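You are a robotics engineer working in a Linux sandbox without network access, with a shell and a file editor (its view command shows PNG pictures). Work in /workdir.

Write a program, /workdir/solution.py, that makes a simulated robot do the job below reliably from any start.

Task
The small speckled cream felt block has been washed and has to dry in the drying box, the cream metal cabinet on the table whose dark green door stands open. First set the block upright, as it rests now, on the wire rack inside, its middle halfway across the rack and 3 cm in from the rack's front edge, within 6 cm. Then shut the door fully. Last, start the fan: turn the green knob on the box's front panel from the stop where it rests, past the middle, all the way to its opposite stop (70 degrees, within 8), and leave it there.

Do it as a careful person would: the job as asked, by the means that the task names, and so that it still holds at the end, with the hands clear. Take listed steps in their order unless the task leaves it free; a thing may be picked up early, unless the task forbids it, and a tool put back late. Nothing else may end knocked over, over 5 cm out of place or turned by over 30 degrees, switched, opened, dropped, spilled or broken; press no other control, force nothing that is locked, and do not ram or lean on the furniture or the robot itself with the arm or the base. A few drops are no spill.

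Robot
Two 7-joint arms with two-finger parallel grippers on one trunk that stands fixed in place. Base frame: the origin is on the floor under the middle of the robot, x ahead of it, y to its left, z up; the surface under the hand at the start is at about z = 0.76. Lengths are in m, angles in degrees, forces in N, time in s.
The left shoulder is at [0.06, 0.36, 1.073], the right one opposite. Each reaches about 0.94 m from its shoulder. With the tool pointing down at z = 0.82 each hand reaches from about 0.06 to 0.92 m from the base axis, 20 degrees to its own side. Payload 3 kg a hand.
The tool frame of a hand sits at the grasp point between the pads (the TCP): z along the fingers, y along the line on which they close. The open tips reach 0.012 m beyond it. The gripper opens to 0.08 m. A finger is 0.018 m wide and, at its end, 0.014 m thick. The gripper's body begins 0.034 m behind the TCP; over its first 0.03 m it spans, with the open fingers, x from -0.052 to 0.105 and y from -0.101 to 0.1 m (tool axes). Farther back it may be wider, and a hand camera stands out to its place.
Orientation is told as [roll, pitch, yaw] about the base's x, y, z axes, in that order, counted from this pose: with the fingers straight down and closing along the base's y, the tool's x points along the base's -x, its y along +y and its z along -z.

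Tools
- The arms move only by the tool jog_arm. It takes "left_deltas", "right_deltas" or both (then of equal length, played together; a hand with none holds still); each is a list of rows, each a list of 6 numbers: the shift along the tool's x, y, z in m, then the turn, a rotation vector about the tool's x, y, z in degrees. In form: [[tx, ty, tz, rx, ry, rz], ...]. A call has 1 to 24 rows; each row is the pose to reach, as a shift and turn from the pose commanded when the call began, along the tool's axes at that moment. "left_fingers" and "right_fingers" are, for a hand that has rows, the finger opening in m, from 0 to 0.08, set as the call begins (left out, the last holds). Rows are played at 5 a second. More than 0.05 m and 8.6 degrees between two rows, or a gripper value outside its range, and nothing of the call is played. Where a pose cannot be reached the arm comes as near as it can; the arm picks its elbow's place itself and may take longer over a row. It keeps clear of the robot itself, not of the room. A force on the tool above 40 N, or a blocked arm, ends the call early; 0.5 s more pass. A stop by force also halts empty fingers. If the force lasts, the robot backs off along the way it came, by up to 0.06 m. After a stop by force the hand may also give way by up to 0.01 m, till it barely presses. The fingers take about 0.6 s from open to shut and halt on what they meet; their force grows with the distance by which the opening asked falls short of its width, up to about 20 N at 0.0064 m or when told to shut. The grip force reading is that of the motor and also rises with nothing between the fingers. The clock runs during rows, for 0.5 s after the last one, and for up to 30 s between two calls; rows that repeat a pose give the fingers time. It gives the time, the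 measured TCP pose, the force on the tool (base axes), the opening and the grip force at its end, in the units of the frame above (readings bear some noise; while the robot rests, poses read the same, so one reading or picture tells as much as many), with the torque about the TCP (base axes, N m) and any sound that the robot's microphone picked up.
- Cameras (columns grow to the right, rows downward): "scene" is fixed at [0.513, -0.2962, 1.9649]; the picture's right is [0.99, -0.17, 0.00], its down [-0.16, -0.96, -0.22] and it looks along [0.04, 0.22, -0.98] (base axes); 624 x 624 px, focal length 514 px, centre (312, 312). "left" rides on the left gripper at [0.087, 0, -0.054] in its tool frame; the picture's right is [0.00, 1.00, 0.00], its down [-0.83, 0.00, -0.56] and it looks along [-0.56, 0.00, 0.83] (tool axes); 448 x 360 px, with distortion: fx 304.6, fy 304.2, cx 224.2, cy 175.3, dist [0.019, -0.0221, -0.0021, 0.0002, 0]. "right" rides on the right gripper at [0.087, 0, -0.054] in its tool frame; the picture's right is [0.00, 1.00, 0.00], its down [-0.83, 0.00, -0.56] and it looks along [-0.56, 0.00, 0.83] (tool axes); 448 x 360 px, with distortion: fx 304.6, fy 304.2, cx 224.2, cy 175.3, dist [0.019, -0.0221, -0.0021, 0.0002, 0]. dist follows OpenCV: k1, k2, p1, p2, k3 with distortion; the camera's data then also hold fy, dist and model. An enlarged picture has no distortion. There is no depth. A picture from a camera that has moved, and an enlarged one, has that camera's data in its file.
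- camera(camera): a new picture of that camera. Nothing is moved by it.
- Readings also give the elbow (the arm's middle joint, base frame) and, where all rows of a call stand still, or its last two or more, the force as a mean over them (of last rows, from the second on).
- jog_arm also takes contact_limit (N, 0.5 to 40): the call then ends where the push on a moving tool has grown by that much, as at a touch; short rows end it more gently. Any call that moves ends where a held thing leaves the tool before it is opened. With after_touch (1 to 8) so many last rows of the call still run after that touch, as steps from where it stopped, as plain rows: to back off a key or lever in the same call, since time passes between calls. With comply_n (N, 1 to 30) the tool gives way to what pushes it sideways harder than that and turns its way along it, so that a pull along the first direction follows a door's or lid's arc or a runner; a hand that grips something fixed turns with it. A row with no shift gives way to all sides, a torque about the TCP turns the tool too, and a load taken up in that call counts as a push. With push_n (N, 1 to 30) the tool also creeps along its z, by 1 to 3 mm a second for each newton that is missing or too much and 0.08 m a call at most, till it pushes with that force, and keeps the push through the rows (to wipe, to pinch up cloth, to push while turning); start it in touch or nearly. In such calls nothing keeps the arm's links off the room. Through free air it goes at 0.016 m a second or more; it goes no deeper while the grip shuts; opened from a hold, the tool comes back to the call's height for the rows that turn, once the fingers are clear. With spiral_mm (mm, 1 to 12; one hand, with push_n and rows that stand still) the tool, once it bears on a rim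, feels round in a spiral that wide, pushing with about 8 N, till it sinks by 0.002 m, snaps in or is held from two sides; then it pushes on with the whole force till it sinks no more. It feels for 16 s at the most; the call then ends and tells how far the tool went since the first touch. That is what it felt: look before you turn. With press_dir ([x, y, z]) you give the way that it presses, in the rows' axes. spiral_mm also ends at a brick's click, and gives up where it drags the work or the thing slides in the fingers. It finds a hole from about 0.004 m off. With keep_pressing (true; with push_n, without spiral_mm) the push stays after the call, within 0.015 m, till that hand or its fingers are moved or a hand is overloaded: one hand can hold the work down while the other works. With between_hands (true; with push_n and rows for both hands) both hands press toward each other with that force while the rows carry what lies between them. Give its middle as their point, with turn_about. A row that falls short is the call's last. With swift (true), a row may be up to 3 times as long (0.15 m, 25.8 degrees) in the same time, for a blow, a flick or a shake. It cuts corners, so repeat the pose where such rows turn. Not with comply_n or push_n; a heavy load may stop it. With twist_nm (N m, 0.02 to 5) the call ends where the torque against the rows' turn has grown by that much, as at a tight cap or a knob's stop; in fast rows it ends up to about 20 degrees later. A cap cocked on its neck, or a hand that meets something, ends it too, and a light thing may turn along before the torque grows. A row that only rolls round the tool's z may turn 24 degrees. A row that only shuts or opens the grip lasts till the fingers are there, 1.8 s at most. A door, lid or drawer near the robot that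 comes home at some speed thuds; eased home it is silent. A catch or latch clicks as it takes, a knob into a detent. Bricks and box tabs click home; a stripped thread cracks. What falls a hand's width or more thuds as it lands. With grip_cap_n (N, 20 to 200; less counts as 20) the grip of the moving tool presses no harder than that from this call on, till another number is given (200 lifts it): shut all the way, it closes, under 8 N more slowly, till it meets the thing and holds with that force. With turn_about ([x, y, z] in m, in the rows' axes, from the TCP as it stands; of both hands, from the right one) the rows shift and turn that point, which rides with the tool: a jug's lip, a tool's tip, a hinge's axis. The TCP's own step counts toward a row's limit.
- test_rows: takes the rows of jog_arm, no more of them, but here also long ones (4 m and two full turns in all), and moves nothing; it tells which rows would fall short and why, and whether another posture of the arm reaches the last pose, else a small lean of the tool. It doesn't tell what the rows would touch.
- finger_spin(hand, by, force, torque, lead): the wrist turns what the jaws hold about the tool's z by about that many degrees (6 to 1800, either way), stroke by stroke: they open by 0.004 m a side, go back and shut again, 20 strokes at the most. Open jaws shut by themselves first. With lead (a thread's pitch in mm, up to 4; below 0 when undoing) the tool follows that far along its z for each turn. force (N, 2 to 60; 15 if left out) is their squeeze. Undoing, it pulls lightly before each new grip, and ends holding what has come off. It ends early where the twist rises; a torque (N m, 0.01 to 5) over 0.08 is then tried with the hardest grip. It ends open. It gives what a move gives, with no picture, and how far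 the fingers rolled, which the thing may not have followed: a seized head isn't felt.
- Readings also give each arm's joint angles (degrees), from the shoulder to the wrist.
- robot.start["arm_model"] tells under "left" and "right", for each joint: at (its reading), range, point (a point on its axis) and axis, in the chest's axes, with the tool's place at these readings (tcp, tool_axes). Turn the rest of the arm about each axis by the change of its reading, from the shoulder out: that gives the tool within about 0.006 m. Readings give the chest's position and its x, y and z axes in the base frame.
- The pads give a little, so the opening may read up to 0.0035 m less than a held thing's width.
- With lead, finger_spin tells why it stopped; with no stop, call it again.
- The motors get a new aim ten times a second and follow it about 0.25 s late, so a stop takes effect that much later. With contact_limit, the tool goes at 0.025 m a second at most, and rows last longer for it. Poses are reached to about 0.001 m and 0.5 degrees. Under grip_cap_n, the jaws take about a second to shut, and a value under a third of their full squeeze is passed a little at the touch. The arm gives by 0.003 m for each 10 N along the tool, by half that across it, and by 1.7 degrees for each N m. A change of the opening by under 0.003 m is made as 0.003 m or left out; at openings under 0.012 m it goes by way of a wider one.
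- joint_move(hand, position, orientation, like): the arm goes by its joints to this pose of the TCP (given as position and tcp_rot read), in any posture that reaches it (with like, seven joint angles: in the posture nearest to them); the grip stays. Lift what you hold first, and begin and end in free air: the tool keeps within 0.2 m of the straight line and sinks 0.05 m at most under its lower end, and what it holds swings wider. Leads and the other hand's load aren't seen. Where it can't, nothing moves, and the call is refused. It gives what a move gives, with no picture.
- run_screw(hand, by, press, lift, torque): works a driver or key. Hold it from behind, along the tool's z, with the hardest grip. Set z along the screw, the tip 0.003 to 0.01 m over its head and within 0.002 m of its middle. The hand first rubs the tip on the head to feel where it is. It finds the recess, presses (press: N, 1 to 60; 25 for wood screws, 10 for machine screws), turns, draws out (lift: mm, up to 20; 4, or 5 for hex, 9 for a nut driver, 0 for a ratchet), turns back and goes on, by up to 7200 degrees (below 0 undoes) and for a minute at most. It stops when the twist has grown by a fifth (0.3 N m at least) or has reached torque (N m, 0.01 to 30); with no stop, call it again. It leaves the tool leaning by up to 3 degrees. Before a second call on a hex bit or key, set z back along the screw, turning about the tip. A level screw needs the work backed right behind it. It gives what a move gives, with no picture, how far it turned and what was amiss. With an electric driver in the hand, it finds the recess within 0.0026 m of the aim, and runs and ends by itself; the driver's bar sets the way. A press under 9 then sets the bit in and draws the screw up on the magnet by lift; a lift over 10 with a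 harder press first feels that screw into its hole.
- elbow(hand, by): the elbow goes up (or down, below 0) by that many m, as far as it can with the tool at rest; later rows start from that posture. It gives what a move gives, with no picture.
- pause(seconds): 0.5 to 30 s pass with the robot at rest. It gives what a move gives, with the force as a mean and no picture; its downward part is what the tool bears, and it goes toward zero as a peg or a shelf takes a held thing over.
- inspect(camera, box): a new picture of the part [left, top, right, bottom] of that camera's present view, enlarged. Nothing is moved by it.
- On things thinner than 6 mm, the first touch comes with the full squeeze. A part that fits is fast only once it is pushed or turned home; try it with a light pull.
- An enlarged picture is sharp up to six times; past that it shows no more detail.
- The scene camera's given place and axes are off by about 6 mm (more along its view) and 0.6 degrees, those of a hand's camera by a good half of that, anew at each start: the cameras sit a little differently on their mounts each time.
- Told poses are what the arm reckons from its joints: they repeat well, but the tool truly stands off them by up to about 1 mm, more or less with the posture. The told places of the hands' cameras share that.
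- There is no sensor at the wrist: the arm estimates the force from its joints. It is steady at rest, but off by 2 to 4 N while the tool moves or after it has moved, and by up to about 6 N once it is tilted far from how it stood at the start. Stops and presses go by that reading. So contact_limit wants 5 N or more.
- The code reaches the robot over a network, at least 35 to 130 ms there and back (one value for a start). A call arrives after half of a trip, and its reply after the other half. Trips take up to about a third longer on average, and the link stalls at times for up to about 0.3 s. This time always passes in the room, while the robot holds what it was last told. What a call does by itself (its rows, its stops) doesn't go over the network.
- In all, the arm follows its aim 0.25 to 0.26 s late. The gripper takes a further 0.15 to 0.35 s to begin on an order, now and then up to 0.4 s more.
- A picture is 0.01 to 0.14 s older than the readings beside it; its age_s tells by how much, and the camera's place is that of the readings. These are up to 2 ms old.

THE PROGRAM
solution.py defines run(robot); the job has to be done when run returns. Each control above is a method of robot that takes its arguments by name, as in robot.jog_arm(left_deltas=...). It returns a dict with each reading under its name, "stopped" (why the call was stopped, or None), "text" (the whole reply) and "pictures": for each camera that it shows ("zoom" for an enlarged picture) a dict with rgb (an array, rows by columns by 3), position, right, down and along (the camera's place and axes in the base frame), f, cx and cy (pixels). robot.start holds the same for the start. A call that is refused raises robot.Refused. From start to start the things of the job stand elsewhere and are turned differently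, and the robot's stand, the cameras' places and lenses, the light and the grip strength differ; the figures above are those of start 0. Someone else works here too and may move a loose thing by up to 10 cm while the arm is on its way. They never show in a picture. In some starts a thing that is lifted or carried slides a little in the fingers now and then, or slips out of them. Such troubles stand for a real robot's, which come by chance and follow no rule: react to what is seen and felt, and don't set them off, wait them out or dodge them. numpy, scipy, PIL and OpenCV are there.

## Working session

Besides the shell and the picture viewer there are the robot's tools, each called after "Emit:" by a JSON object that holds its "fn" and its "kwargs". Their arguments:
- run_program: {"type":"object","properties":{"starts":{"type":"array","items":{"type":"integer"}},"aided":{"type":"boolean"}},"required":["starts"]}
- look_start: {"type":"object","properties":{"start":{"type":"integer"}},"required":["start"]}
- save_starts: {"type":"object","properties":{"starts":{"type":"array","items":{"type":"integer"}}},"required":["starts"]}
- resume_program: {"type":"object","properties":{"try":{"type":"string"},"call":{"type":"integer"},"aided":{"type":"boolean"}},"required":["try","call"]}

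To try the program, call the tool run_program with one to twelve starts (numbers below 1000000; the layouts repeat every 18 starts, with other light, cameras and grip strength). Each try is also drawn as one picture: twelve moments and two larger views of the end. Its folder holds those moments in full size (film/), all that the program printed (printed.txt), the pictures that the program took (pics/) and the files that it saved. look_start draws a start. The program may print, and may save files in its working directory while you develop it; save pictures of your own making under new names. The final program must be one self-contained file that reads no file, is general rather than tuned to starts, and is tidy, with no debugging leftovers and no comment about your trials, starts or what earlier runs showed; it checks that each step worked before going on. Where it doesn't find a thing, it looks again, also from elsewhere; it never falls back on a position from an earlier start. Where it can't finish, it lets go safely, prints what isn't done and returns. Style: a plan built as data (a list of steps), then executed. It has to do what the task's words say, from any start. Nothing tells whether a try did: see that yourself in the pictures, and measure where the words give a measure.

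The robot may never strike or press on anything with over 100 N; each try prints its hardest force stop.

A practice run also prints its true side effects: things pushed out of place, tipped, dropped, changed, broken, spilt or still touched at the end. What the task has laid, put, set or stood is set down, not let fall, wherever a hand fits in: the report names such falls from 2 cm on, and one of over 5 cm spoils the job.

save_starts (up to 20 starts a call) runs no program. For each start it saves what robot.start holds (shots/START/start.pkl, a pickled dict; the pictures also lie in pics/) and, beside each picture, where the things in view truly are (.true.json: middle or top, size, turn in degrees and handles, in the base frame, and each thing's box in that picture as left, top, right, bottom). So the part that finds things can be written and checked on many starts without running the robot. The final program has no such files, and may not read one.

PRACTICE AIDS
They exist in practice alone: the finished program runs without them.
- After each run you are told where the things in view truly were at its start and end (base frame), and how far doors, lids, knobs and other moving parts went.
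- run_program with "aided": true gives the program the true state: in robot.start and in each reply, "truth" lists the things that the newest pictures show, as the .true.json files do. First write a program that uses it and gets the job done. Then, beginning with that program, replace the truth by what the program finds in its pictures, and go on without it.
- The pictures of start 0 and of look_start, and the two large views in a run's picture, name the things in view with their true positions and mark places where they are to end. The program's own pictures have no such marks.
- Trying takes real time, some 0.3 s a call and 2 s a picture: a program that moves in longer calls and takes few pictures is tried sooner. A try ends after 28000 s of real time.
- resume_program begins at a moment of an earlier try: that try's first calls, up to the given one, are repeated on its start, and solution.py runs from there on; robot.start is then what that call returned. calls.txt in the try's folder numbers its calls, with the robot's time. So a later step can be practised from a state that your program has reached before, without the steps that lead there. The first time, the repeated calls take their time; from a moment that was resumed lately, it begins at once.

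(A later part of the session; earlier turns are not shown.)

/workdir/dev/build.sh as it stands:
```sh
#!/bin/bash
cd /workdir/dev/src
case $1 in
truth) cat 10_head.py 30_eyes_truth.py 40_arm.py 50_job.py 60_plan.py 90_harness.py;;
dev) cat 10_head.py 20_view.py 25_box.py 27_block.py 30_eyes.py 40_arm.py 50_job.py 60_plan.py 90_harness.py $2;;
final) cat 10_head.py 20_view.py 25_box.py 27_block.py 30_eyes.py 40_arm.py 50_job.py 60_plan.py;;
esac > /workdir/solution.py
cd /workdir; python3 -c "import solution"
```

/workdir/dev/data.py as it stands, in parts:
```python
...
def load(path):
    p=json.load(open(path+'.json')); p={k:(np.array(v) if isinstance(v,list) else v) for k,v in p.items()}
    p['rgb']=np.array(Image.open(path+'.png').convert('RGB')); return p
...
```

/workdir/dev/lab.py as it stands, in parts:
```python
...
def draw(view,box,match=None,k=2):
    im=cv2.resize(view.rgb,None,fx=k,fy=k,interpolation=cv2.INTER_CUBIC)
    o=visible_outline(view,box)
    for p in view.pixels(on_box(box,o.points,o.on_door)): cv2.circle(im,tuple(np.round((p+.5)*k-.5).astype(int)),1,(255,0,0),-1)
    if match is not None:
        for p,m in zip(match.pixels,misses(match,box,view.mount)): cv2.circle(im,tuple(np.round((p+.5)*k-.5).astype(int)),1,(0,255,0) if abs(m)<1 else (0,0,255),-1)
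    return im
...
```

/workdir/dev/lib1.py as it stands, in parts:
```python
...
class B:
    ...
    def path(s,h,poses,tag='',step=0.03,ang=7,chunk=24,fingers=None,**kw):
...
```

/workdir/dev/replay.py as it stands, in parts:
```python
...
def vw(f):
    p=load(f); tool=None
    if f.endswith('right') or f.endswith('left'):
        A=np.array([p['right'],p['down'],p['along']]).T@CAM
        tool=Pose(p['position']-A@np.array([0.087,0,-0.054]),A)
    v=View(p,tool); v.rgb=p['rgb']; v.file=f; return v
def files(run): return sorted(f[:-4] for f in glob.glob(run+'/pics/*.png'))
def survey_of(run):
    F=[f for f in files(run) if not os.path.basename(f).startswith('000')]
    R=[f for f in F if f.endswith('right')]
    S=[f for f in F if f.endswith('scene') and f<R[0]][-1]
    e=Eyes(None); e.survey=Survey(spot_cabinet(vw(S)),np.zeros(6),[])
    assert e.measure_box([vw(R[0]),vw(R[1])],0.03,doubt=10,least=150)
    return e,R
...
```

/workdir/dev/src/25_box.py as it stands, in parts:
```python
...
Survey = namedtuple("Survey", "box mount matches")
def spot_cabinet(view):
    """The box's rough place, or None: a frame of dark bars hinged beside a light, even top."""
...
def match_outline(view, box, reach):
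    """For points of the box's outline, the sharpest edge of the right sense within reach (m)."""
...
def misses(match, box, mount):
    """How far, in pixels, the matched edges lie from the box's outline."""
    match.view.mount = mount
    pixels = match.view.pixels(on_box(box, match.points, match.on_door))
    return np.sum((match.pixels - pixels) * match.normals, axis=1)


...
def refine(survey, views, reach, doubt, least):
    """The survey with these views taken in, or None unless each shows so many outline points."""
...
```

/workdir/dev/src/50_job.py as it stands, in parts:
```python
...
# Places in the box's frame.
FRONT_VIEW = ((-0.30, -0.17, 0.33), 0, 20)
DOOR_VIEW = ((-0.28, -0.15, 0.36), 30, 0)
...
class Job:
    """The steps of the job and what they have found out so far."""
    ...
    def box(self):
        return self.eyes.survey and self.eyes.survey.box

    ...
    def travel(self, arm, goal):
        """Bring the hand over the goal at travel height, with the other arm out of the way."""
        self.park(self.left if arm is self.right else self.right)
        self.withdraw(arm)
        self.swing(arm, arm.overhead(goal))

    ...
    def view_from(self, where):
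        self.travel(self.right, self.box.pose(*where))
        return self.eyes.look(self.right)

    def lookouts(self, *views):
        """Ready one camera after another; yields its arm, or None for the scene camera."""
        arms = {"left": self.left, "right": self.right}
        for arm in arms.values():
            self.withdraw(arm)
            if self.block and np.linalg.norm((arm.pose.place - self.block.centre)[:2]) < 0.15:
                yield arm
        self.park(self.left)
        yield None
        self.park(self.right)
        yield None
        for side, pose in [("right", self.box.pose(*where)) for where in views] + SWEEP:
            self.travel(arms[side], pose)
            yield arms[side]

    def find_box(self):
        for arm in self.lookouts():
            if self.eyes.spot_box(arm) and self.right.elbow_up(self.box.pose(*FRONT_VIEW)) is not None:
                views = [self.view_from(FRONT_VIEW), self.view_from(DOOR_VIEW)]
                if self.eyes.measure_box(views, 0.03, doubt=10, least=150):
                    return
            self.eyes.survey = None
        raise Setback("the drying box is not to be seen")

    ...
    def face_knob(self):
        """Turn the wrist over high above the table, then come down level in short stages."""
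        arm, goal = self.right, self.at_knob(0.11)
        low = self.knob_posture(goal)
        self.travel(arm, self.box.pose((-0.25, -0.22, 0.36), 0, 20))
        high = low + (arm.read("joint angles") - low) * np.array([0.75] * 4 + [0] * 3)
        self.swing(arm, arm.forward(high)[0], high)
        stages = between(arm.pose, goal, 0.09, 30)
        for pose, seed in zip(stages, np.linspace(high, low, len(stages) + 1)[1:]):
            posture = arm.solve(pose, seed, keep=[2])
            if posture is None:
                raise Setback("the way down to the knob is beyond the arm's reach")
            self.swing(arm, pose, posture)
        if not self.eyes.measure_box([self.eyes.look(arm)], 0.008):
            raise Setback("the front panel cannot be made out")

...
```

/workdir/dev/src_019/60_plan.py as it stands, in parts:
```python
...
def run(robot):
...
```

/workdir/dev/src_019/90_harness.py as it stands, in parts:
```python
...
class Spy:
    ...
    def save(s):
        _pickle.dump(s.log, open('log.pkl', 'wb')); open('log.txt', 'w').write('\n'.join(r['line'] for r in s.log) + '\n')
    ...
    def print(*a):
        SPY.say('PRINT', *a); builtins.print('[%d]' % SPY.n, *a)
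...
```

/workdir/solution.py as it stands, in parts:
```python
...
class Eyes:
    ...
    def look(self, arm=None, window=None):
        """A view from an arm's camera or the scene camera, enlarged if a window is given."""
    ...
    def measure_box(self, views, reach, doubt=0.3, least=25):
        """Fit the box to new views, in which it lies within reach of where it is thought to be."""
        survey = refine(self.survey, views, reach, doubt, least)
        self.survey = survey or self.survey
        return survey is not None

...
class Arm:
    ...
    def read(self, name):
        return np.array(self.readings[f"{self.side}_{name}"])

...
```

```bash
cd /workdir && cat > dev/x_views.py <<'EOF'


def _run(robot):
    job = Job(robot); job.find_box()
    for w in [((-0.11,-0.20,0.35),0,6), ((-0.15,-0.27,0.36),60,0), ((-0.10,-0.20,0.36),90,0), ((-0.25,0.03,0.36),-35,10), ((-0.20,0.10,0.36),-50,0), ((-0.14,0.13,0.36),-65,0)]:
        try: job.view_from(w)
        except (Setback, robot.Refused) as e: print(w, e)
EOF
dev/build.sh dev ../x_views.py; python3 - <<'EOF'
from PIL import Image
r='/workdir/runs/024_start360015/pics/'
names=['009_scene','010_zoom','011_zoom','012_zoom','019_zoom','020_zoom','084_left','093_left','094_zoom','099_right','100_zoom','102_right']
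W=Image.new('RGB',(1760,1320))
for i,n in enumerate(names):
    im=Image.open(r+n+'.png').convert('RGB'); im.thumbnail((440,440)); W.paste(im,((i%4)*440,(i//4)*440))
W.save('/tmp/b.png')
EOF
```

```text
(no output)
```

Emit:
{"fn": "run_program", "kwargs": {"starts": [2028,2018,2024,57,360013,120,2016], "aided": true}}

```text
start 2028: the program ran to its end; ended at 21 s after 19 calls; force stops 0; side effects: none; picture: runs/025_start2028/film.png
truly, at the start (base frame, m): felt block middle [0.38, 0.015, 0.774], turned 53.0 degrees; drying box rack top [1.02, -0.42, 0.802], turned -90.0 degrees; drying box door middle [0.752, -0.292, 0.887], turned to 88.0 degrees (shut 0.0, open 110.0); drying box knob middle [0.894, -0.604, 0.84], turned to -35.0 degrees (shut -35.0, open 35.0); wooden plaque middle [0.695, -0.08, 0.768], turned -81.0 degrees; berry coaster middle [0.705, 0.105, 0.767], turned -10.0 degrees; cork facing middle [0.47, 0.25, 0.761], turned -90.0 degrees; blue flower coaster middle [0.67, 0.215, 0.767], turned -50.0 degrees; sponge middle [0.85, -0.155, 0.776]
truly, at the end (base frame, m): felt block middle [0.38, 0.015, 0.774], turned 53.0 degrees; drying box door middle [0.752, -0.292, 0.887], turned to 88.0 degrees (shut 0.0, open 110.0); drying box knob middle [0.894, -0.604, 0.84], turned to -35.0 degrees (shut -35.0, open 35.0); sponge middle [0.85, -0.155, 0.776]; wooden plaque middle [0.695, -0.08, 0.768], turned -81.0 degrees; press screw middle [1.12, -0.03, 0.963], turned to 0.0 degrees (shut 0.0, open 1620.0); wax tin middle [0.85, 0.045, 0.77], turned -90.0 degrees; old plaque middle [0.47, 0.415, 0.769], turned -90.0 degrees; 34 mm flat brush middle [0.578, 0.552, 0.774], turned -155.0 degrees; berry coaster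 middle [0.705, 0.105, 0.767], turned -10.0 degrees
truly, parts that move: drying box door turns from 0 (shut) to 110 (open) degrees: 88 at the start, 88 to 88 on the way, 88 at the end; drying box knob turns from -35 (shut) to 35 (open) degrees: -35 at the start, -35 to -35 on the way, -35 at the end; drying box fan turns from 0 (shut) to 360 (open) degrees: 0 at the start, 0 to 0 on the way, 0 at the end; press screw turns from 0 (shut) to 1620 (open) degrees: 0 at the start, 0 to 0 on the way, 0 at the end
calls 19 sim time 20.6 cpu 1

start 2018: the program ran to its end; ended at 22 s after 20 calls; force stops 0; side effects: none; picture: runs/025_start2018/film.png
truly, at the start (base frame, m): felt block middle [0.368, 0.151, 0.774], turned -130.0 degrees; drying box rack top [0.97, -0.27, 0.802], turned -90.0 degrees; drying box door middle [0.702, -0.142, 0.887], turned to 88.0 degrees (shut 0.0, open 110.0); drying box knob middle [0.844, -0.454, 0.84], turned to -35.0 degrees (shut -35.0, open 35.0); wooden plaque middle [0.645, 0.07, 0.768], turned -81.0 degrees; berry coaster middle [0.655, 0.255, 0.767], turned -10.0 degrees; sponge middle [0.8, -0.005, 0.776]; blue flower coaster middle [0.62, 0.365, 0.767], turned -50.0 degrees; wax tin middle [0.8, 0.195, 0.77], turned -90.0 degrees
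truly, at the end (base frame, m): felt block middle [0.368, 0.151, 0.774], turned -130.0 degrees; drying box door middle [0.702, -0.142, 0.887], turned to 88.0 degrees (shut 0.0, open 110.0); drying box knob middle [0.844, -0.454, 0.84], turned to -35.0 degrees (shut -35.0, open 35.0); sponge middle [0.8, -0.005, 0.776]; wooden plaque middle [0.645, 0.07, 0.768], turned -81.0 degrees; old plaque middle [0.42, 0.565, 0.769], turned -90.0 degrees; press screw middle [1.07, 0.12, 0.963], turned to 0.0 degrees (shut 0.0, open 1620.0); wax tin middle [0.8, 0.195, 0.77], turned -90.0 degrees; cork facing middle [0.42, 0.4, 0.761], turned -90.0 degrees; berry coaster middle [0.655, 0.255, 0.767], turned -10.0 degrees
truly, parts that move: drying box door turns from 0 (shut) to 110 (open) degrees: 88 at the start, 88 to 88 on the way, 88 at the end; drying box knob turns from -35 (shut) to 35 (open) degrees: -35 at the start, -35 to -35 on the way, -35 at the end; drying box fan turns from 0 (shut) to 360 (open) degrees: 0 at the start, 0 to 0 on the way, 0 at the end; press screw turns from 0 (shut) to 1620 (open) degrees: 0 at the start, 0 to 0 on the way, 0 at the end
calls 20 sim time 21.9 cpu 1

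start 2024: the program ran to its end; ended at 21 s after 19 calls; force stops 0; side effects: none; picture: runs/025_start2024/film.png
truly, at the start (base frame, m): felt block middle [0.423, 0.344, 0.774], turned -148.0 degrees; drying box rack top [0.97, -0.17, 0.802], turned -90.0 degrees; drying box door middle [0.702, -0.042, 0.887], turned to 88.0 degrees (shut 0.0, open 110.0); drying box knob middle [0.844, -0.354, 0.84], turned to -35.0 degrees (shut -35.0, open 35.0); wooden plaque middle [0.645, 0.17, 0.768], turned -81.0 degrees; drying box plug middle [0.77, -0.548, 0.92], turned 180.0 degrees; berry coaster middle [0.655, 0.355, 0.767], turned -10.0 degrees; sponge middle [0.8, 0.095, 0.776]; wax tin middle [0.8, 0.295, 0.77], turned -90.0 degrees; drying box cord middle [0.821, -0.49, 0.791]; blue flower coaster middle [0.62, 0.465, 0.767], turned -50.0 degrees; mixing cup middle [0.782, 0.408, 0.795], turned -90.0 degrees
truly, at the end (base frame, m): felt block middle [0.423, 0.344, 0.774], turned -148.0 degrees; drying box door middle [0.702, -0.042, 0.887], turned to 88.0 degrees (shut 0.0, open 110.0); drying box knob middle [0.844, -0.354, 0.84], turned to -35.0 degrees (shut -35.0, open 35.0); wooden plaque middle [0.645, 0.17, 0.768], turned -81.0 degrees; sponge middle [0.8, 0.095, 0.776]; cork facing middle [0.42, 0.5, 0.761], turned -90.0 degrees; wax tin middle [0.8, 0.295, 0.77], turned -90.0 degrees
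truly, parts that move: drying box door turns from 0 (shut) to 110 (open) degrees: 88 at the start, 88 to 88 on the way, 88 at the end; drying box knob turns from -35 (shut) to 35 (open) degrees: -35 at the start, -35 to -35 on the way, -35 at the end; drying box fan turns from 0 (shut) to 360 (open) degrees: 0 at the start, 0 to 0 on the way, 0 at the end
calls 19 sim time 21.0 cpu 1

start 57: the program ran to its end; ended at 20 s after 19 calls; force stops 0; side effects: none; picture: runs/025_start57/film.png
truly, at the start (base frame, m): felt block middle [0.266, 0.102, 0.774], turned -25.0 degrees; drying box door middle [0.602, -0.142, 0.887], turned to 88.0 degrees (shut 0.0, open 110.0); drying box knob middle [0.744, -0.454, 0.84], turned to -35.0 degrees (shut -35.0, open 35.0); wooden plaque middle [0.545, 0.07, 0.768], turned -81.0 degrees; drying box plug middle [0.67, -0.648, 0.92], turned -180.0 degrees; sponge middle [0.7, -0.005, 0.776]; berry coaster middle [0.555, 0.255, 0.767], turned -10.0 degrees; wax tin middle [0.7, 0.195, 0.77], turned -90.0 degrees; drying box cord middle [0.722, -0.59, 0.791]; mixing cup middle [0.682, 0.308, 0.795], turned -90.0 degrees; blue flower coaster middle [0.52, 0.365, 0.767], turned -50.0 degrees
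truly, at the end (base frame, m): felt block middle [0.266, 0.102, 0.774], turned -25.0 degrees; drying box door middle [0.602, -0.142, 0.887], turned to 88.0 degrees (shut 0.0, open 110.0); drying box knob middle [0.744, -0.454, 0.84], turned to -35.0 degrees (shut -35.0, open 35.0); sponge middle [0.7, -0.005, 0.776]; wooden plaque middle [0.545, 0.07, 0.768], turned -81.0 degrees; press screw middle [0.97, 0.12, 0.963], turned to 0.0 degrees (shut 0.0, open 1620.0); wax tin middle [0.7, 0.195, 0.77], turned -90.0 degrees; old plaque middle [0.32, 0.565, 0.769], turned -90.0 degrees; plain coaster middle [0.545, 0.49, 0.767], turned -90.0 degrees; cork facing middle [0.32, 0.4, 0.761], turned -90.0 degrees; 34 mm flat brush middle [0.428, 0.702, 0.774], turned -155.0 degrees; berry coaster middle [0.555, 0.255, 0.767], turned -10.0 degrees; blue flower coaster middle [0.52, 0.365, 0.767], turned -50.0 degrees
truly, parts that move: drying box door turns from 0 (shut) to 110 (open) degrees: 88 at the start, 88 to 88 on the way, 88 at the end; drying box knob turns from -35 (shut) to 35 (open) degrees: -35 at the start, -35 to -35 on the way, -35 at the end; drying box fan turns from 0 (shut) to 360 (open) degrees: 0 at the start, 0 to 0 on the way, 0 at the end; press screw turns from 0 (shut) to 1620 (open) degrees: 0 at the start, 0 to 0 on the way, 0 at the end
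calls 19 sim time 20.4 cpu 1

start 360013: the program ran to its end; ended at 22 s after 19 calls; force stops 0; side effects: none; picture: runs/025_start360013/film.png
truly, at the start (base frame, m): felt block middle [0.483, -0.038, 0.774], turned -173.0 degrees; drying box door middle [0.652, -0.392, 0.887], turned to 88.0 degrees (shut 0.0, open 110.0); drying box knob middle [0.794, -0.704, 0.84], turned to -35.0 degrees (shut -35.0, open 35.0); cork facing middle [0.37, 0.15, 0.761], turned -90.0 degrees; berry coaster middle [0.605, 0.005, 0.767], turned -10.0 degrees; blue flower coaster middle [0.57, 0.115, 0.767], turned -50.0 degrees; wooden plaque middle [0.595, -0.18, 0.768], turned -81.0 degrees
truly, at the end (base frame, m): felt block middle [0.483, -0.038, 0.774], turned -173.0 degrees; drying box door middle [0.652, -0.392, 0.887], turned to 88.0 degrees (shut 0.0, open 110.0); drying box knob middle [0.794, -0.704, 0.84], turned to -35.0 degrees (shut -35.0, open 35.0); sponge middle [0.75, -0.255, 0.776]; wooden plaque middle [0.595, -0.18, 0.768], turned -81.0 degrees; press screw middle [1.02, -0.13, 0.963], turned to 0.0 degrees (shut 0.0, open 1620.0); wax tin middle [0.75, -0.055, 0.77], turned -90.0 degrees; berry coaster middle [0.605, 0.005, 0.767], turned -10.0 degrees
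truly, parts that move: drying box door turns from 0 (shut) to 110 (open) degrees: 88 at the start, 88 to 88 on the way, 88 at the end; drying box knob turns from -35 (shut) to 35 (open) degrees: -35 at the start, -35 to -35 on the way, -35 at the end; drying box fan turns from 0 (shut) to 360 (open) degrees: 0 at the start, 0 to 0 on the way, 0 at the end; press screw turns from 0 (shut) to 1620 (open) degrees: 0 at the start, 0 to 0 on the way, 0 at the end
calls 19 sim time 21.8 cpu 1

start 120: the program ran to its end; ended at 23 s after 20 calls; force stops 0; side effects: none; picture: runs/025_start120/film.png
truly, at the start (base frame, m): felt block middle [0.38, 0.015, 0.774], turned 53.0 degrees; drying box door middle [0.752, -0.292, 0.887], turned to 88.0 degrees (shut 0.0, open 110.0); drying box knob middle [0.894, -0.604, 0.84], turned to -35.0 degrees (shut -35.0, open 35.0); wooden plaque middle [0.695, -0.08, 0.768], turned -81.0 degrees; berry coaster middle [0.705, 0.105, 0.767], turned -10.0 degrees; cork facing middle [0.47, 0.25, 0.761], turned -90.0 degrees; blue flower coaster middle [0.67, 0.215, 0.767], turned -50.0 degrees; wax tin middle [0.85, 0.045, 0.77], turned -90.0 degrees; mixing cup middle [0.832, 0.158, 0.795], turned -90.0 degrees
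truly, at the end (base frame, m): felt block middle [0.38, 0.015, 0.774], turned 53.0 degrees; drying box rack top [1.02, -0.42, 0.802], turned -90.0 degrees; drying box door middle [0.752, -0.292, 0.887], turned to 88.0 degrees (shut 0.0, open 110.0); drying box knob middle [0.894, -0.604, 0.84], turned to -35.0 degrees (shut -35.0, open 35.0); sponge middle [0.85, -0.155, 0.776]; wooden plaque middle [0.695, -0.08, 0.768], turned -81.0 degrees; wax tin middle [0.85, 0.045, 0.77], turned -90.0 degrees; press screw middle [1.12, -0.03, 0.963], turned to 0.0 degrees (shut 0.0, open 1620.0); old plaque middle [0.47, 0.415, 0.769], turned -90.0 degrees; berry coaster middle [0.705, 0.105, 0.767], turned -10.0 degrees
truly, parts that move: drying box door turns from 0 (shut) to 110 (open) degrees: 88 at the start, 88 to 88 on the way, 88 at the end; drying box knob turns from -35 (shut) to 35 (open) degrees: -35 at the start, -35 to -35 on the way, -35 at the end; drying box fan turns from 0 (shut) to 360 (open) degrees: 0 at the start, 0 to 0 on the way, 0 at the end; press screw turns from 0 (shut) to 1620 (open) degrees: 0 at the start, 0 to 0 on the way, 0 at the end
calls 20 sim time 22.4 cpu 1

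start 2016: the program ran to its end; ended at 23 s after 20 calls; force stops 0; side effects: none; picture: runs/025_start2016/film.png
truly, at the start (base frame, m): felt block middle [0.393, 0.249, 0.774], turned -85.0 degrees; drying box door middle [0.752, -0.092, 0.887], turned to 88.0 degrees (shut 0.0, open 110.0); drying box knob middle [0.894, -0.404, 0.84], turned to -35.0 degrees (shut -35.0, open 35.0); wooden plaque middle [0.695, 0.12, 0.768], turned -81.0 degrees
truly, at the end (base frame, m): felt block middle [0.393, 0.249, 0.774], turned -85.0 degrees; drying box door middle [0.752, -0.092, 0.887], turned to 88.0 degrees (shut 0.0, open 110.0); drying box knob middle [0.894, -0.404, 0.84], turned to -35.0 degrees (shut -35.0, open 35.0); wooden plaque middle [0.695, 0.12, 0.768], turned -81.0 degrees; sponge middle [0.85, 0.045, 0.776]; old plaque middle [0.47, 0.615, 0.769], turned -90.0 degrees; cork facing middle [0.47, 0.45, 0.761], turned -90.0 degrees; wax tin middle [0.85, 0.245, 0.77], turned -90.0 degrees
truly, parts that move: drying box door turns from 0 (shut) to 110 (open) degrees: 88 at the start, 88 to 88 on the way, 88 at the end; drying box knob turns from -35 (shut) to 35 (open) degrees: -35 at the start, -35 to -35 on the way, -35 at the end; drying box fan turns from 0 (shut) to 360 (open) degrees: 0 at the start, 0 to 0 on the way, 0 at the end
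calls 20 sim time 23.0 cpu 1
```

View /tmp/b.png

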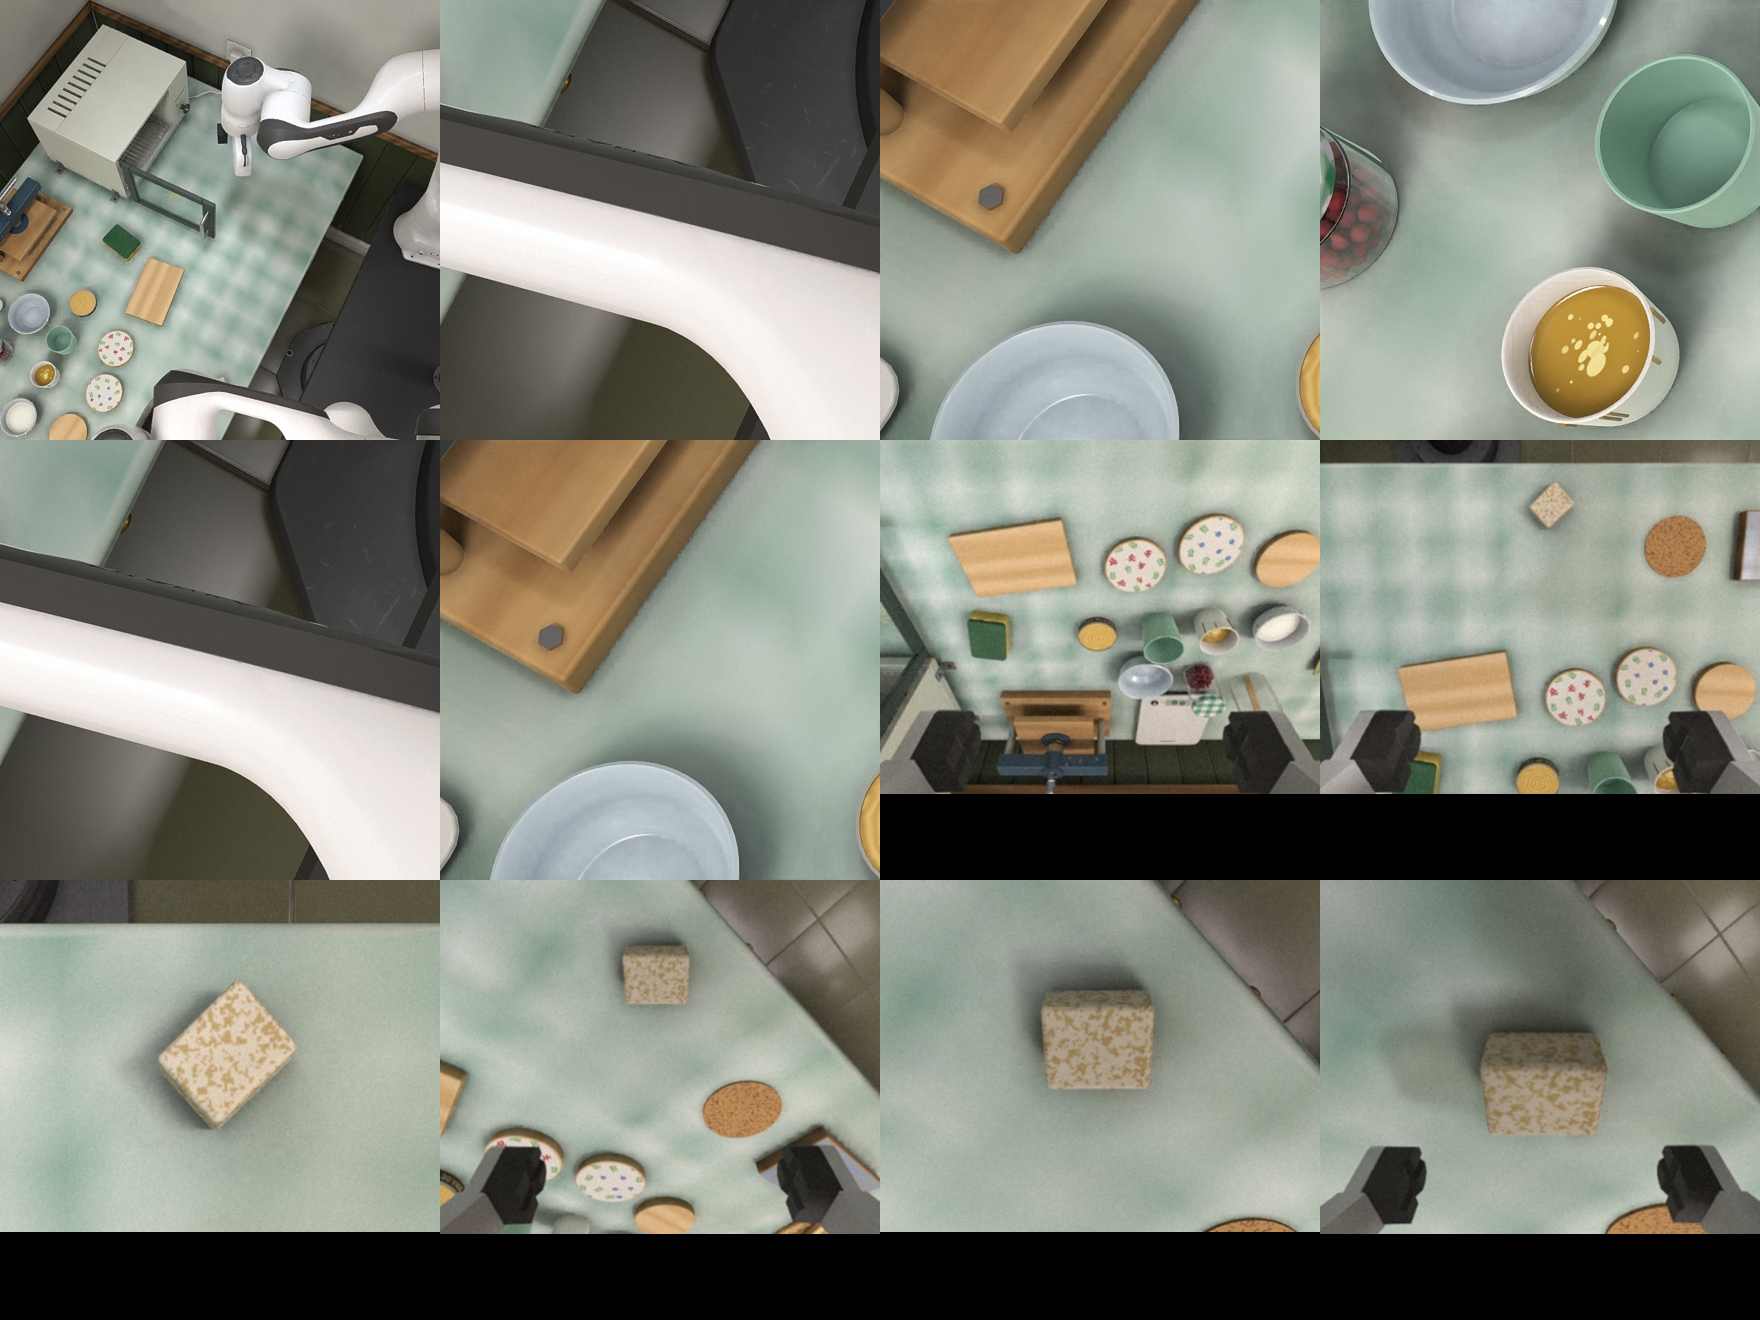

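```bash
cd /workdir && cat > /tmp/f4.py <<'EOF'
import sys; sys.path.insert(0,'/workdir/dev')
from replay import *
from multiprocessing import Pool
PIV={int(s['run'].split('start')[1])%18:s['piv'] for s in pickle.load(open('dev/surveys.pkl','rb'))}
N=['F','D','top','60','90','-35','-50','-65']
COMBOS=[(0,1),(0,1,2),(0,1,3),(0,1,4),(0,1,5),(0,1,6),(0,1,7),(0,1,3,7),(0,1,4,7),(0,1,2,3,4,5,6,7)]
def one(run):
    F=[f for f in files(run) if not os.path.basename(f).startswith('000')]
    R=[f for f in F if f.endswith('right')]; S=[f for f in F if f.endswith('scene')][-1]
    b=spot_cabinet(vw(S)); out=[]
    for c in COMBOS:
        s=refine(Survey(b,np.zeros(6),[]),[vw(R[i]) for i in c],0.03,10,0)
        out.append((np.r_[1000*(np.array(s.box[:2])-PIV[int(run.split('start')[1])%18]),s.box.yaw],s.mount*([1000]*3+[1]*3),[int((np.abs(misses(m,s.box,s.mount))<1.5).sum()) for m,_ in s.matches]))
    return out
runs=sorted(glob.glob('runs/025_*'))
with Pool(2) as p: O=p.map(one,runs)
print([r[14:] for r in runs])
for k,c in enumerate(COMBOS): print('+'.join(N[i] for i in c).ljust(14),' | '.join('%4.1f %4.1f %5.2f'%tuple(o[k][0]) for o in O))
for r,o in zip(runs,O): print(r[14:],o[0][1].round(1),o[-1][1].round(1),o[-1][2])
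EOF
time python3 /tmp/f4.py
```

```text
['120', '2016', '2018', '2024', '2028', '360013', '57']
F+D            -1.4  2.9  0.10 |  0.2  0.4  0.43 |  5.5 -3.3 -0.40 |  4.2 -3.4 -0.47 |  5.8 -6.3  0.03 |  5.1 -3.3 -0.63 |  6.3 -3.0 -0.12
F+D+top        -2.3  3.9  0.33 | -0.3 -0.1  0.30 |  4.3 -1.8 -0.21 |  2.0 -0.1 -0.04 |  4.2 -3.0  0.04 |  3.4 -1.1 -0.40 |  5.2 -2.6 -0.25
F+D+60         -2.0  1.9  0.22 | -0.2 -2.8  0.36 |  1.3 -1.5  0.15 |  1.3 -2.3 -0.12 |  1.6 -2.2  0.60 |  2.5 -3.0 -0.33 |  2.7 -1.4  0.29
F+D+90         -1.9  2.4  0.20 | -0.9 -1.0  0.49 |  2.1 -0.7  0.04 |  1.3 -1.7 -0.18 |  1.3  0.2  0.55 |  1.1 -2.3 -0.23 |  2.0  0.0  0.32
F+D+-35        -0.7  2.1 -0.02 |  0.9 -3.1  0.13 |  3.2 -1.1 -0.22 |  3.1 -1.5 -0.50 |  3.0 -0.3  0.23 |  2.3 -1.9 -0.48 |  2.0  0.4  0.12
F+D+-50        -1.3  0.5  0.06 | -0.5 -3.9  0.28 |  2.2 -1.8 -0.07 |  2.0 -2.0 -0.32 |  2.5 -0.4  0.39 |  1.4 -2.6 -0.34 |  1.7 -0.9  0.23
F+D+-65        -1.8  0.8  0.21 | -1.2 -3.8  0.39 |  1.7 -1.5  0.06 |  1.7 -1.6 -0.22 |  1.1 -0.7  0.63 |  0.3 -2.4 -0.17 |  0.5 -0.2  0.48
F+D+60+-65     -1.9  1.0  0.27 | -1.3 -4.4  0.49 |  1.2 -1.4  0.16 |  1.4 -1.6 -0.13 |  0.8 -1.2  0.67 |  0.1 -2.6 -0.09 |  0.3 -0.7  0.53
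F+D+90+-65     -1.9  1.2  0.22 | -0.8 -3.4  0.34 |  1.6 -1.2  0.08 |  1.4 -1.6 -0.17 |  1.0 -0.2  0.63 |  0.1 -2.5 -0.09 |  0.5 -0.2  0.49
F+D+top+60+90+-35+-50+-65 -1.4  1.4  0.07 | -0.7 -4.3  0.06 |  1.9 -1.0 -0.09 |  1.4 -1.2 -0.15 |  2.0 -0.2  0.16 |  0.7 -2.2 -0.25 |  1.4 -0.6  0.08
120 [ 0.4  1.6 -3.9 -0.1 -0.2 -0.2] [-0.3  0.8 -3.4 -0.1 -0.3 -0.1] [268, 230, 138, 201, 171, 236, 255, 220]
2016 [-1.4 -0.3  0.6 -0.   0.1  0. ] [-4.  -1.2 -1.   0.2 -0.   0.2] [197, 227, 105, 210, 151, 197, 224, 213]
2018 [-0.2  1.4 -7.7 -0.3 -0.2  0. ] [ 0.4 -0.6 -9.3 -0.3  0.1 -0.1] [276, 221, 134, 173, 153, 230, 247, 215]
2024 [-0.1  2.8 -6.8 -0.5 -0.   0.1] [-1.1  2.1 -8.4 -0.4  0.3 -0.2] [278, 228, 132, 195, 145, 240, 244, 216]
2028 [-2.2 -1.7 -5.1  0.3 -0.2 -0.1] [ 0.9 -2.5 -7.4  0.3  0.1 -0.1] [275, 227, 132, 221, 163, 206, 256, 231]
360013 [ 1.  -2.9 -2.5 -0.   0.1  0.1] [ 0.5 -5.7 -3.4 -0.1  0.3 -0.1] [275, 231, 127, 195, 156, 224, 240, 179]
57 [-0.2  2.2 -6.4 -0.  -0.2 -0.2] [ 1.6  0.7 -8.9  0.1 -0.  -0.2] [272, 220, 156, 214, 148, 234, 249, 186]
real	0m22.208s
user	0m43.470s
sys	0m0.315s
```

```bash
cd /workdir && cat > /tmp/f5.py <<'EOF'
import sys; sys.path.insert(0,'/workdir/dev')
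from replay import *
from multiprocessing import Pool
S=pickle.load(open('dev/surveys.pkl','rb'))
REACH=(0.008,0.012,0.016,0.022)
def one(d):
    e,R=survey_of(d['run']); s0=e.survey._replace(box=e.survey.box._replace(door=0.)); out=[]
    for r in REACH:
        s=refine(s0,[vw(d['knob'][0])],r,0.3,0)
        out.append((*(1000*(np.array(s.box[:2])-d['piv'])),(np.abs(misses(s.matches[-1][0],s.box,s.mount))<1.5).sum()))
    return out
with Pool(2) as p: O=np.array(p.map(one,S))
for k,r in enumerate(REACH): print(r,'err mean',O[:,k,:2].mean(0).round(1),'max',np.abs(O[:,k,:2]).max(0).round(1),'inliers',np.sort(O[:,k,2]).astype(int)[:12],np.median(O[:,k,2]))
for d,o in zip(S,O):
    if o[:,2].min()<45: print(d['run'],o.round(1).tolist())
EOF
time python3 /tmp/f5.py
```

```text
0.008 err mean [ 1.7 -0.7] max [5.1 5.8] inliers [14 55 56 57 58 59 59 60 60 60 60 60] 65.0
0.012 err mean [ 1.6 -0.6] max [4.2 3.2] inliers [52 54 57 57 57 58 58 58 58 58 60 60] 64.5
0.016 err mean [ 1.6 -0.6] max [4.1 3.2] inliers [54 55 57 58 58 58 59 59 59 60 60 60] 64.5
0.022 err mean [ 1.6 -0.6] max [4.2 3.2] inliers [54 55 55 56 57 59 59 59 60 60 60 60] 65.0
runs/024_start2028 [[5.1, -5.8, 14.0], [-1.3, -0.4, 64.0], [-1.3, -0.3, 54.0], [-1.3, -0.4, 56.0]]
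real	0m38.314s
user	1m13.809s
sys	0m1.465s
```

```bash
cd /workdir && cat > /tmp/f6.py <<'EOF'
import sys; sys.path.insert(0,'/workdir/dev')
from replay import *
run='runs/025_start2016'
F=[f for f in files(run) if not os.path.basename(f).startswith('000')]
R=[f for f in F if f.endswith('right')]; S=[f for f in F if f.endswith('scene')][-1]
V=[vw(R[i]) for i in (0,1,4,6)]
s=refine(Survey(spot_cabinet(vw(S)),np.zeros(6),[]),V[:3],0.03,10,0)
print(s.box,s.mount,[json.load(open(f+'.json'))['age_s'] for f in R])
V[3].mount=s.mount
ims=[draw(v,s.box,m,k=2) for v,m in zip(V,[m for m,_ in s.matches]+[match_outline(V[3],s.box,0.003)])]
Image.fromarray(np.vstack([np.hstack(ims[:2]),np.hstack(ims[2:])])).save('/tmp/f1.png')
EOF
python3 /tmp/f6.py
```

```text
Box(x=np.float64(0.8951017140489438), y=np.float64(-0.0830467308368427), yaw=np.float64(0.4883698912688846), door=np.float64(88.35465183189365)) [-0.00249803 -0.00080756 -0.00075921  0.01974097  0.03402577  0.00202141] [0.034, 0.038, 0.054, 0.037, 0.041, 0.033, 0.033, 0.042]
```

View /tmp/f1.png

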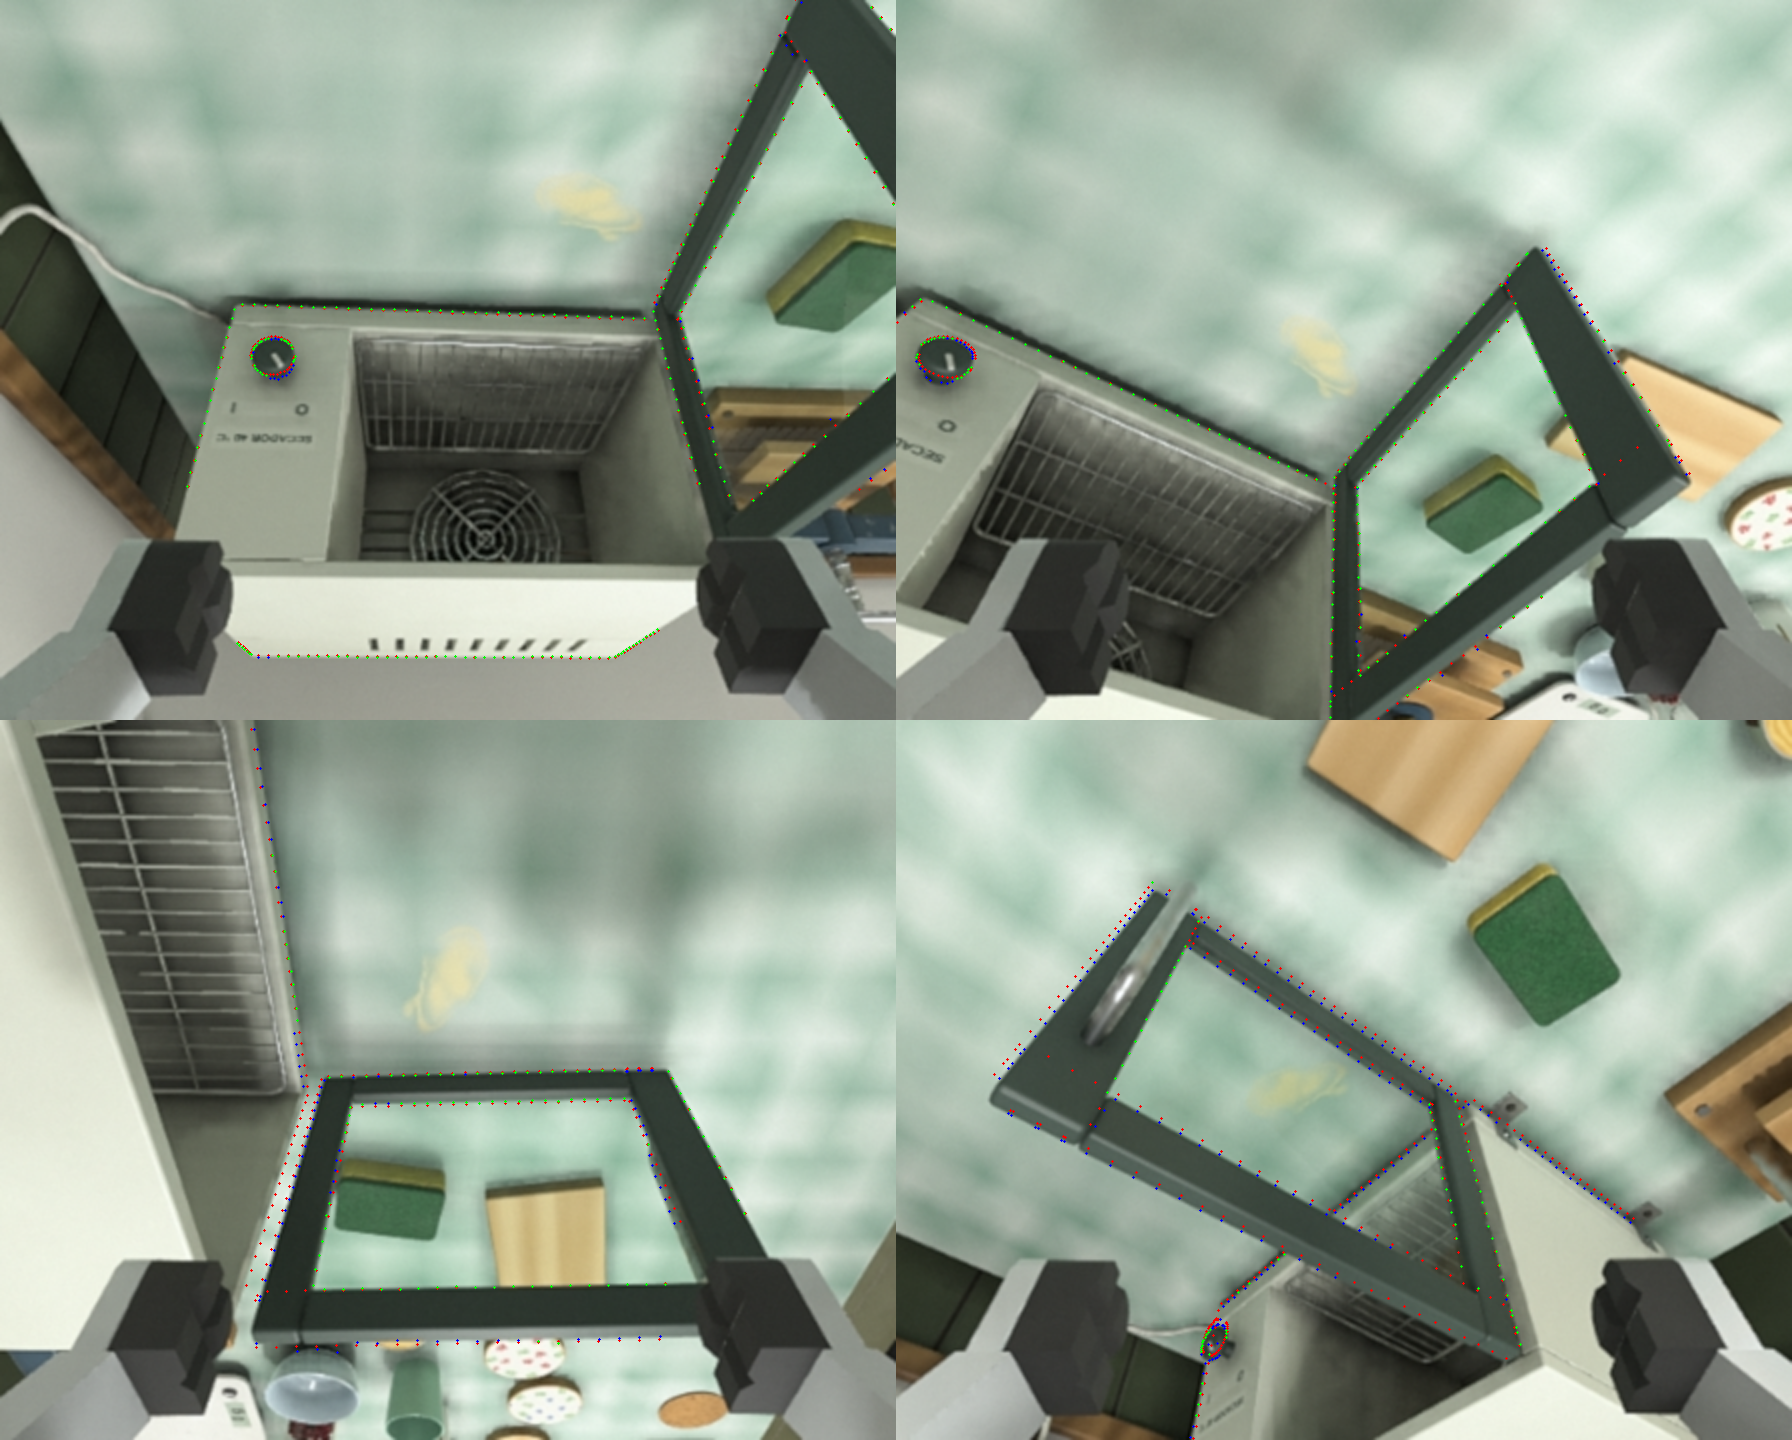

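```bash
cd /workdir && python3 - <<'EOF'
p='dev/src/50_job.py'; s=open(p).read()
def rep(a,b):
    global s
    assert s.count(a)==1,a
    s=s.replace(a,b)
rep('''FRONT_VIEW = (''','''SIDE_VIEW = ((-0.10, -0.20, 0.36), 90, 0)
FRONT_VIEW = (''')
rep('''                views = [self.view_from(FRONT_VIEW), self.view_from(DOOR_VIEW)]
                if self.eyes.measure_box(views, 0.03, doubt=10, least=150):''','''                views = [self.view_from(where) for where in (SIDE_VIEW, FRONT_VIEW, DOOR_VIEW)]
                if self.eyes.measure_box(views, 0.03, doubt=10, least=100):''')
rep('''[self.eyes.look(arm)], 0.008)''','''[self.eyes.look(arm)], 0.018)''')
rep('''            self.travel(arms[side], pose)
            yield arms[side]
''','''            self.travel(arms[side], pose)
            yield arms[side]
        yield None
''')
open(p,'w').write(s)
EOF
dev/build.sh final && diff dev/final_023.py solution.py; cp solution.py dev/final_026.py; cat > dev/tally.py <<'EOF'
import sys,glob,collections
C=collections.Counter(); T=collections.defaultdict(list)
for k in sys.argv[1:]:
    for r in sorted(glob.glob('/workdir/runs/%s_*'%k)):
        for l in open(r+'/printed.txt').read().strip().split('\n'):
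            C[l]+=1; T[l].append(r.split('start')[1])
for l in C: print(C[l],len(set(T[l])),l,'' if C[l]>20 else T[l])
EOF
```

```text
721a722
> SIDE_VIEW = ((-0.10, -0.20, 0.36), 90, 0)
834a836
>         yield None
839,840c841,842
<                 views = [self.view_from(FRONT_VIEW), self.view_from(DOOR_VIEW)]
<                 if self.eyes.measure_box(views, 0.03, doubt=10, least=150):
---
>                 views = [self.view_from(where) for where in (SIDE_VIEW, FRONT_VIEW, DOOR_VIEW)]
>                 if self.eyes.measure_box(views, 0.03, doubt=10, least=100):
1113c1115
<         if not self.eyes.measure_box([self.eyes.look(arm)], 0.008):
---
>         if not self.eyes.measure_box([self.eyes.look(arm)], 0.018):
```

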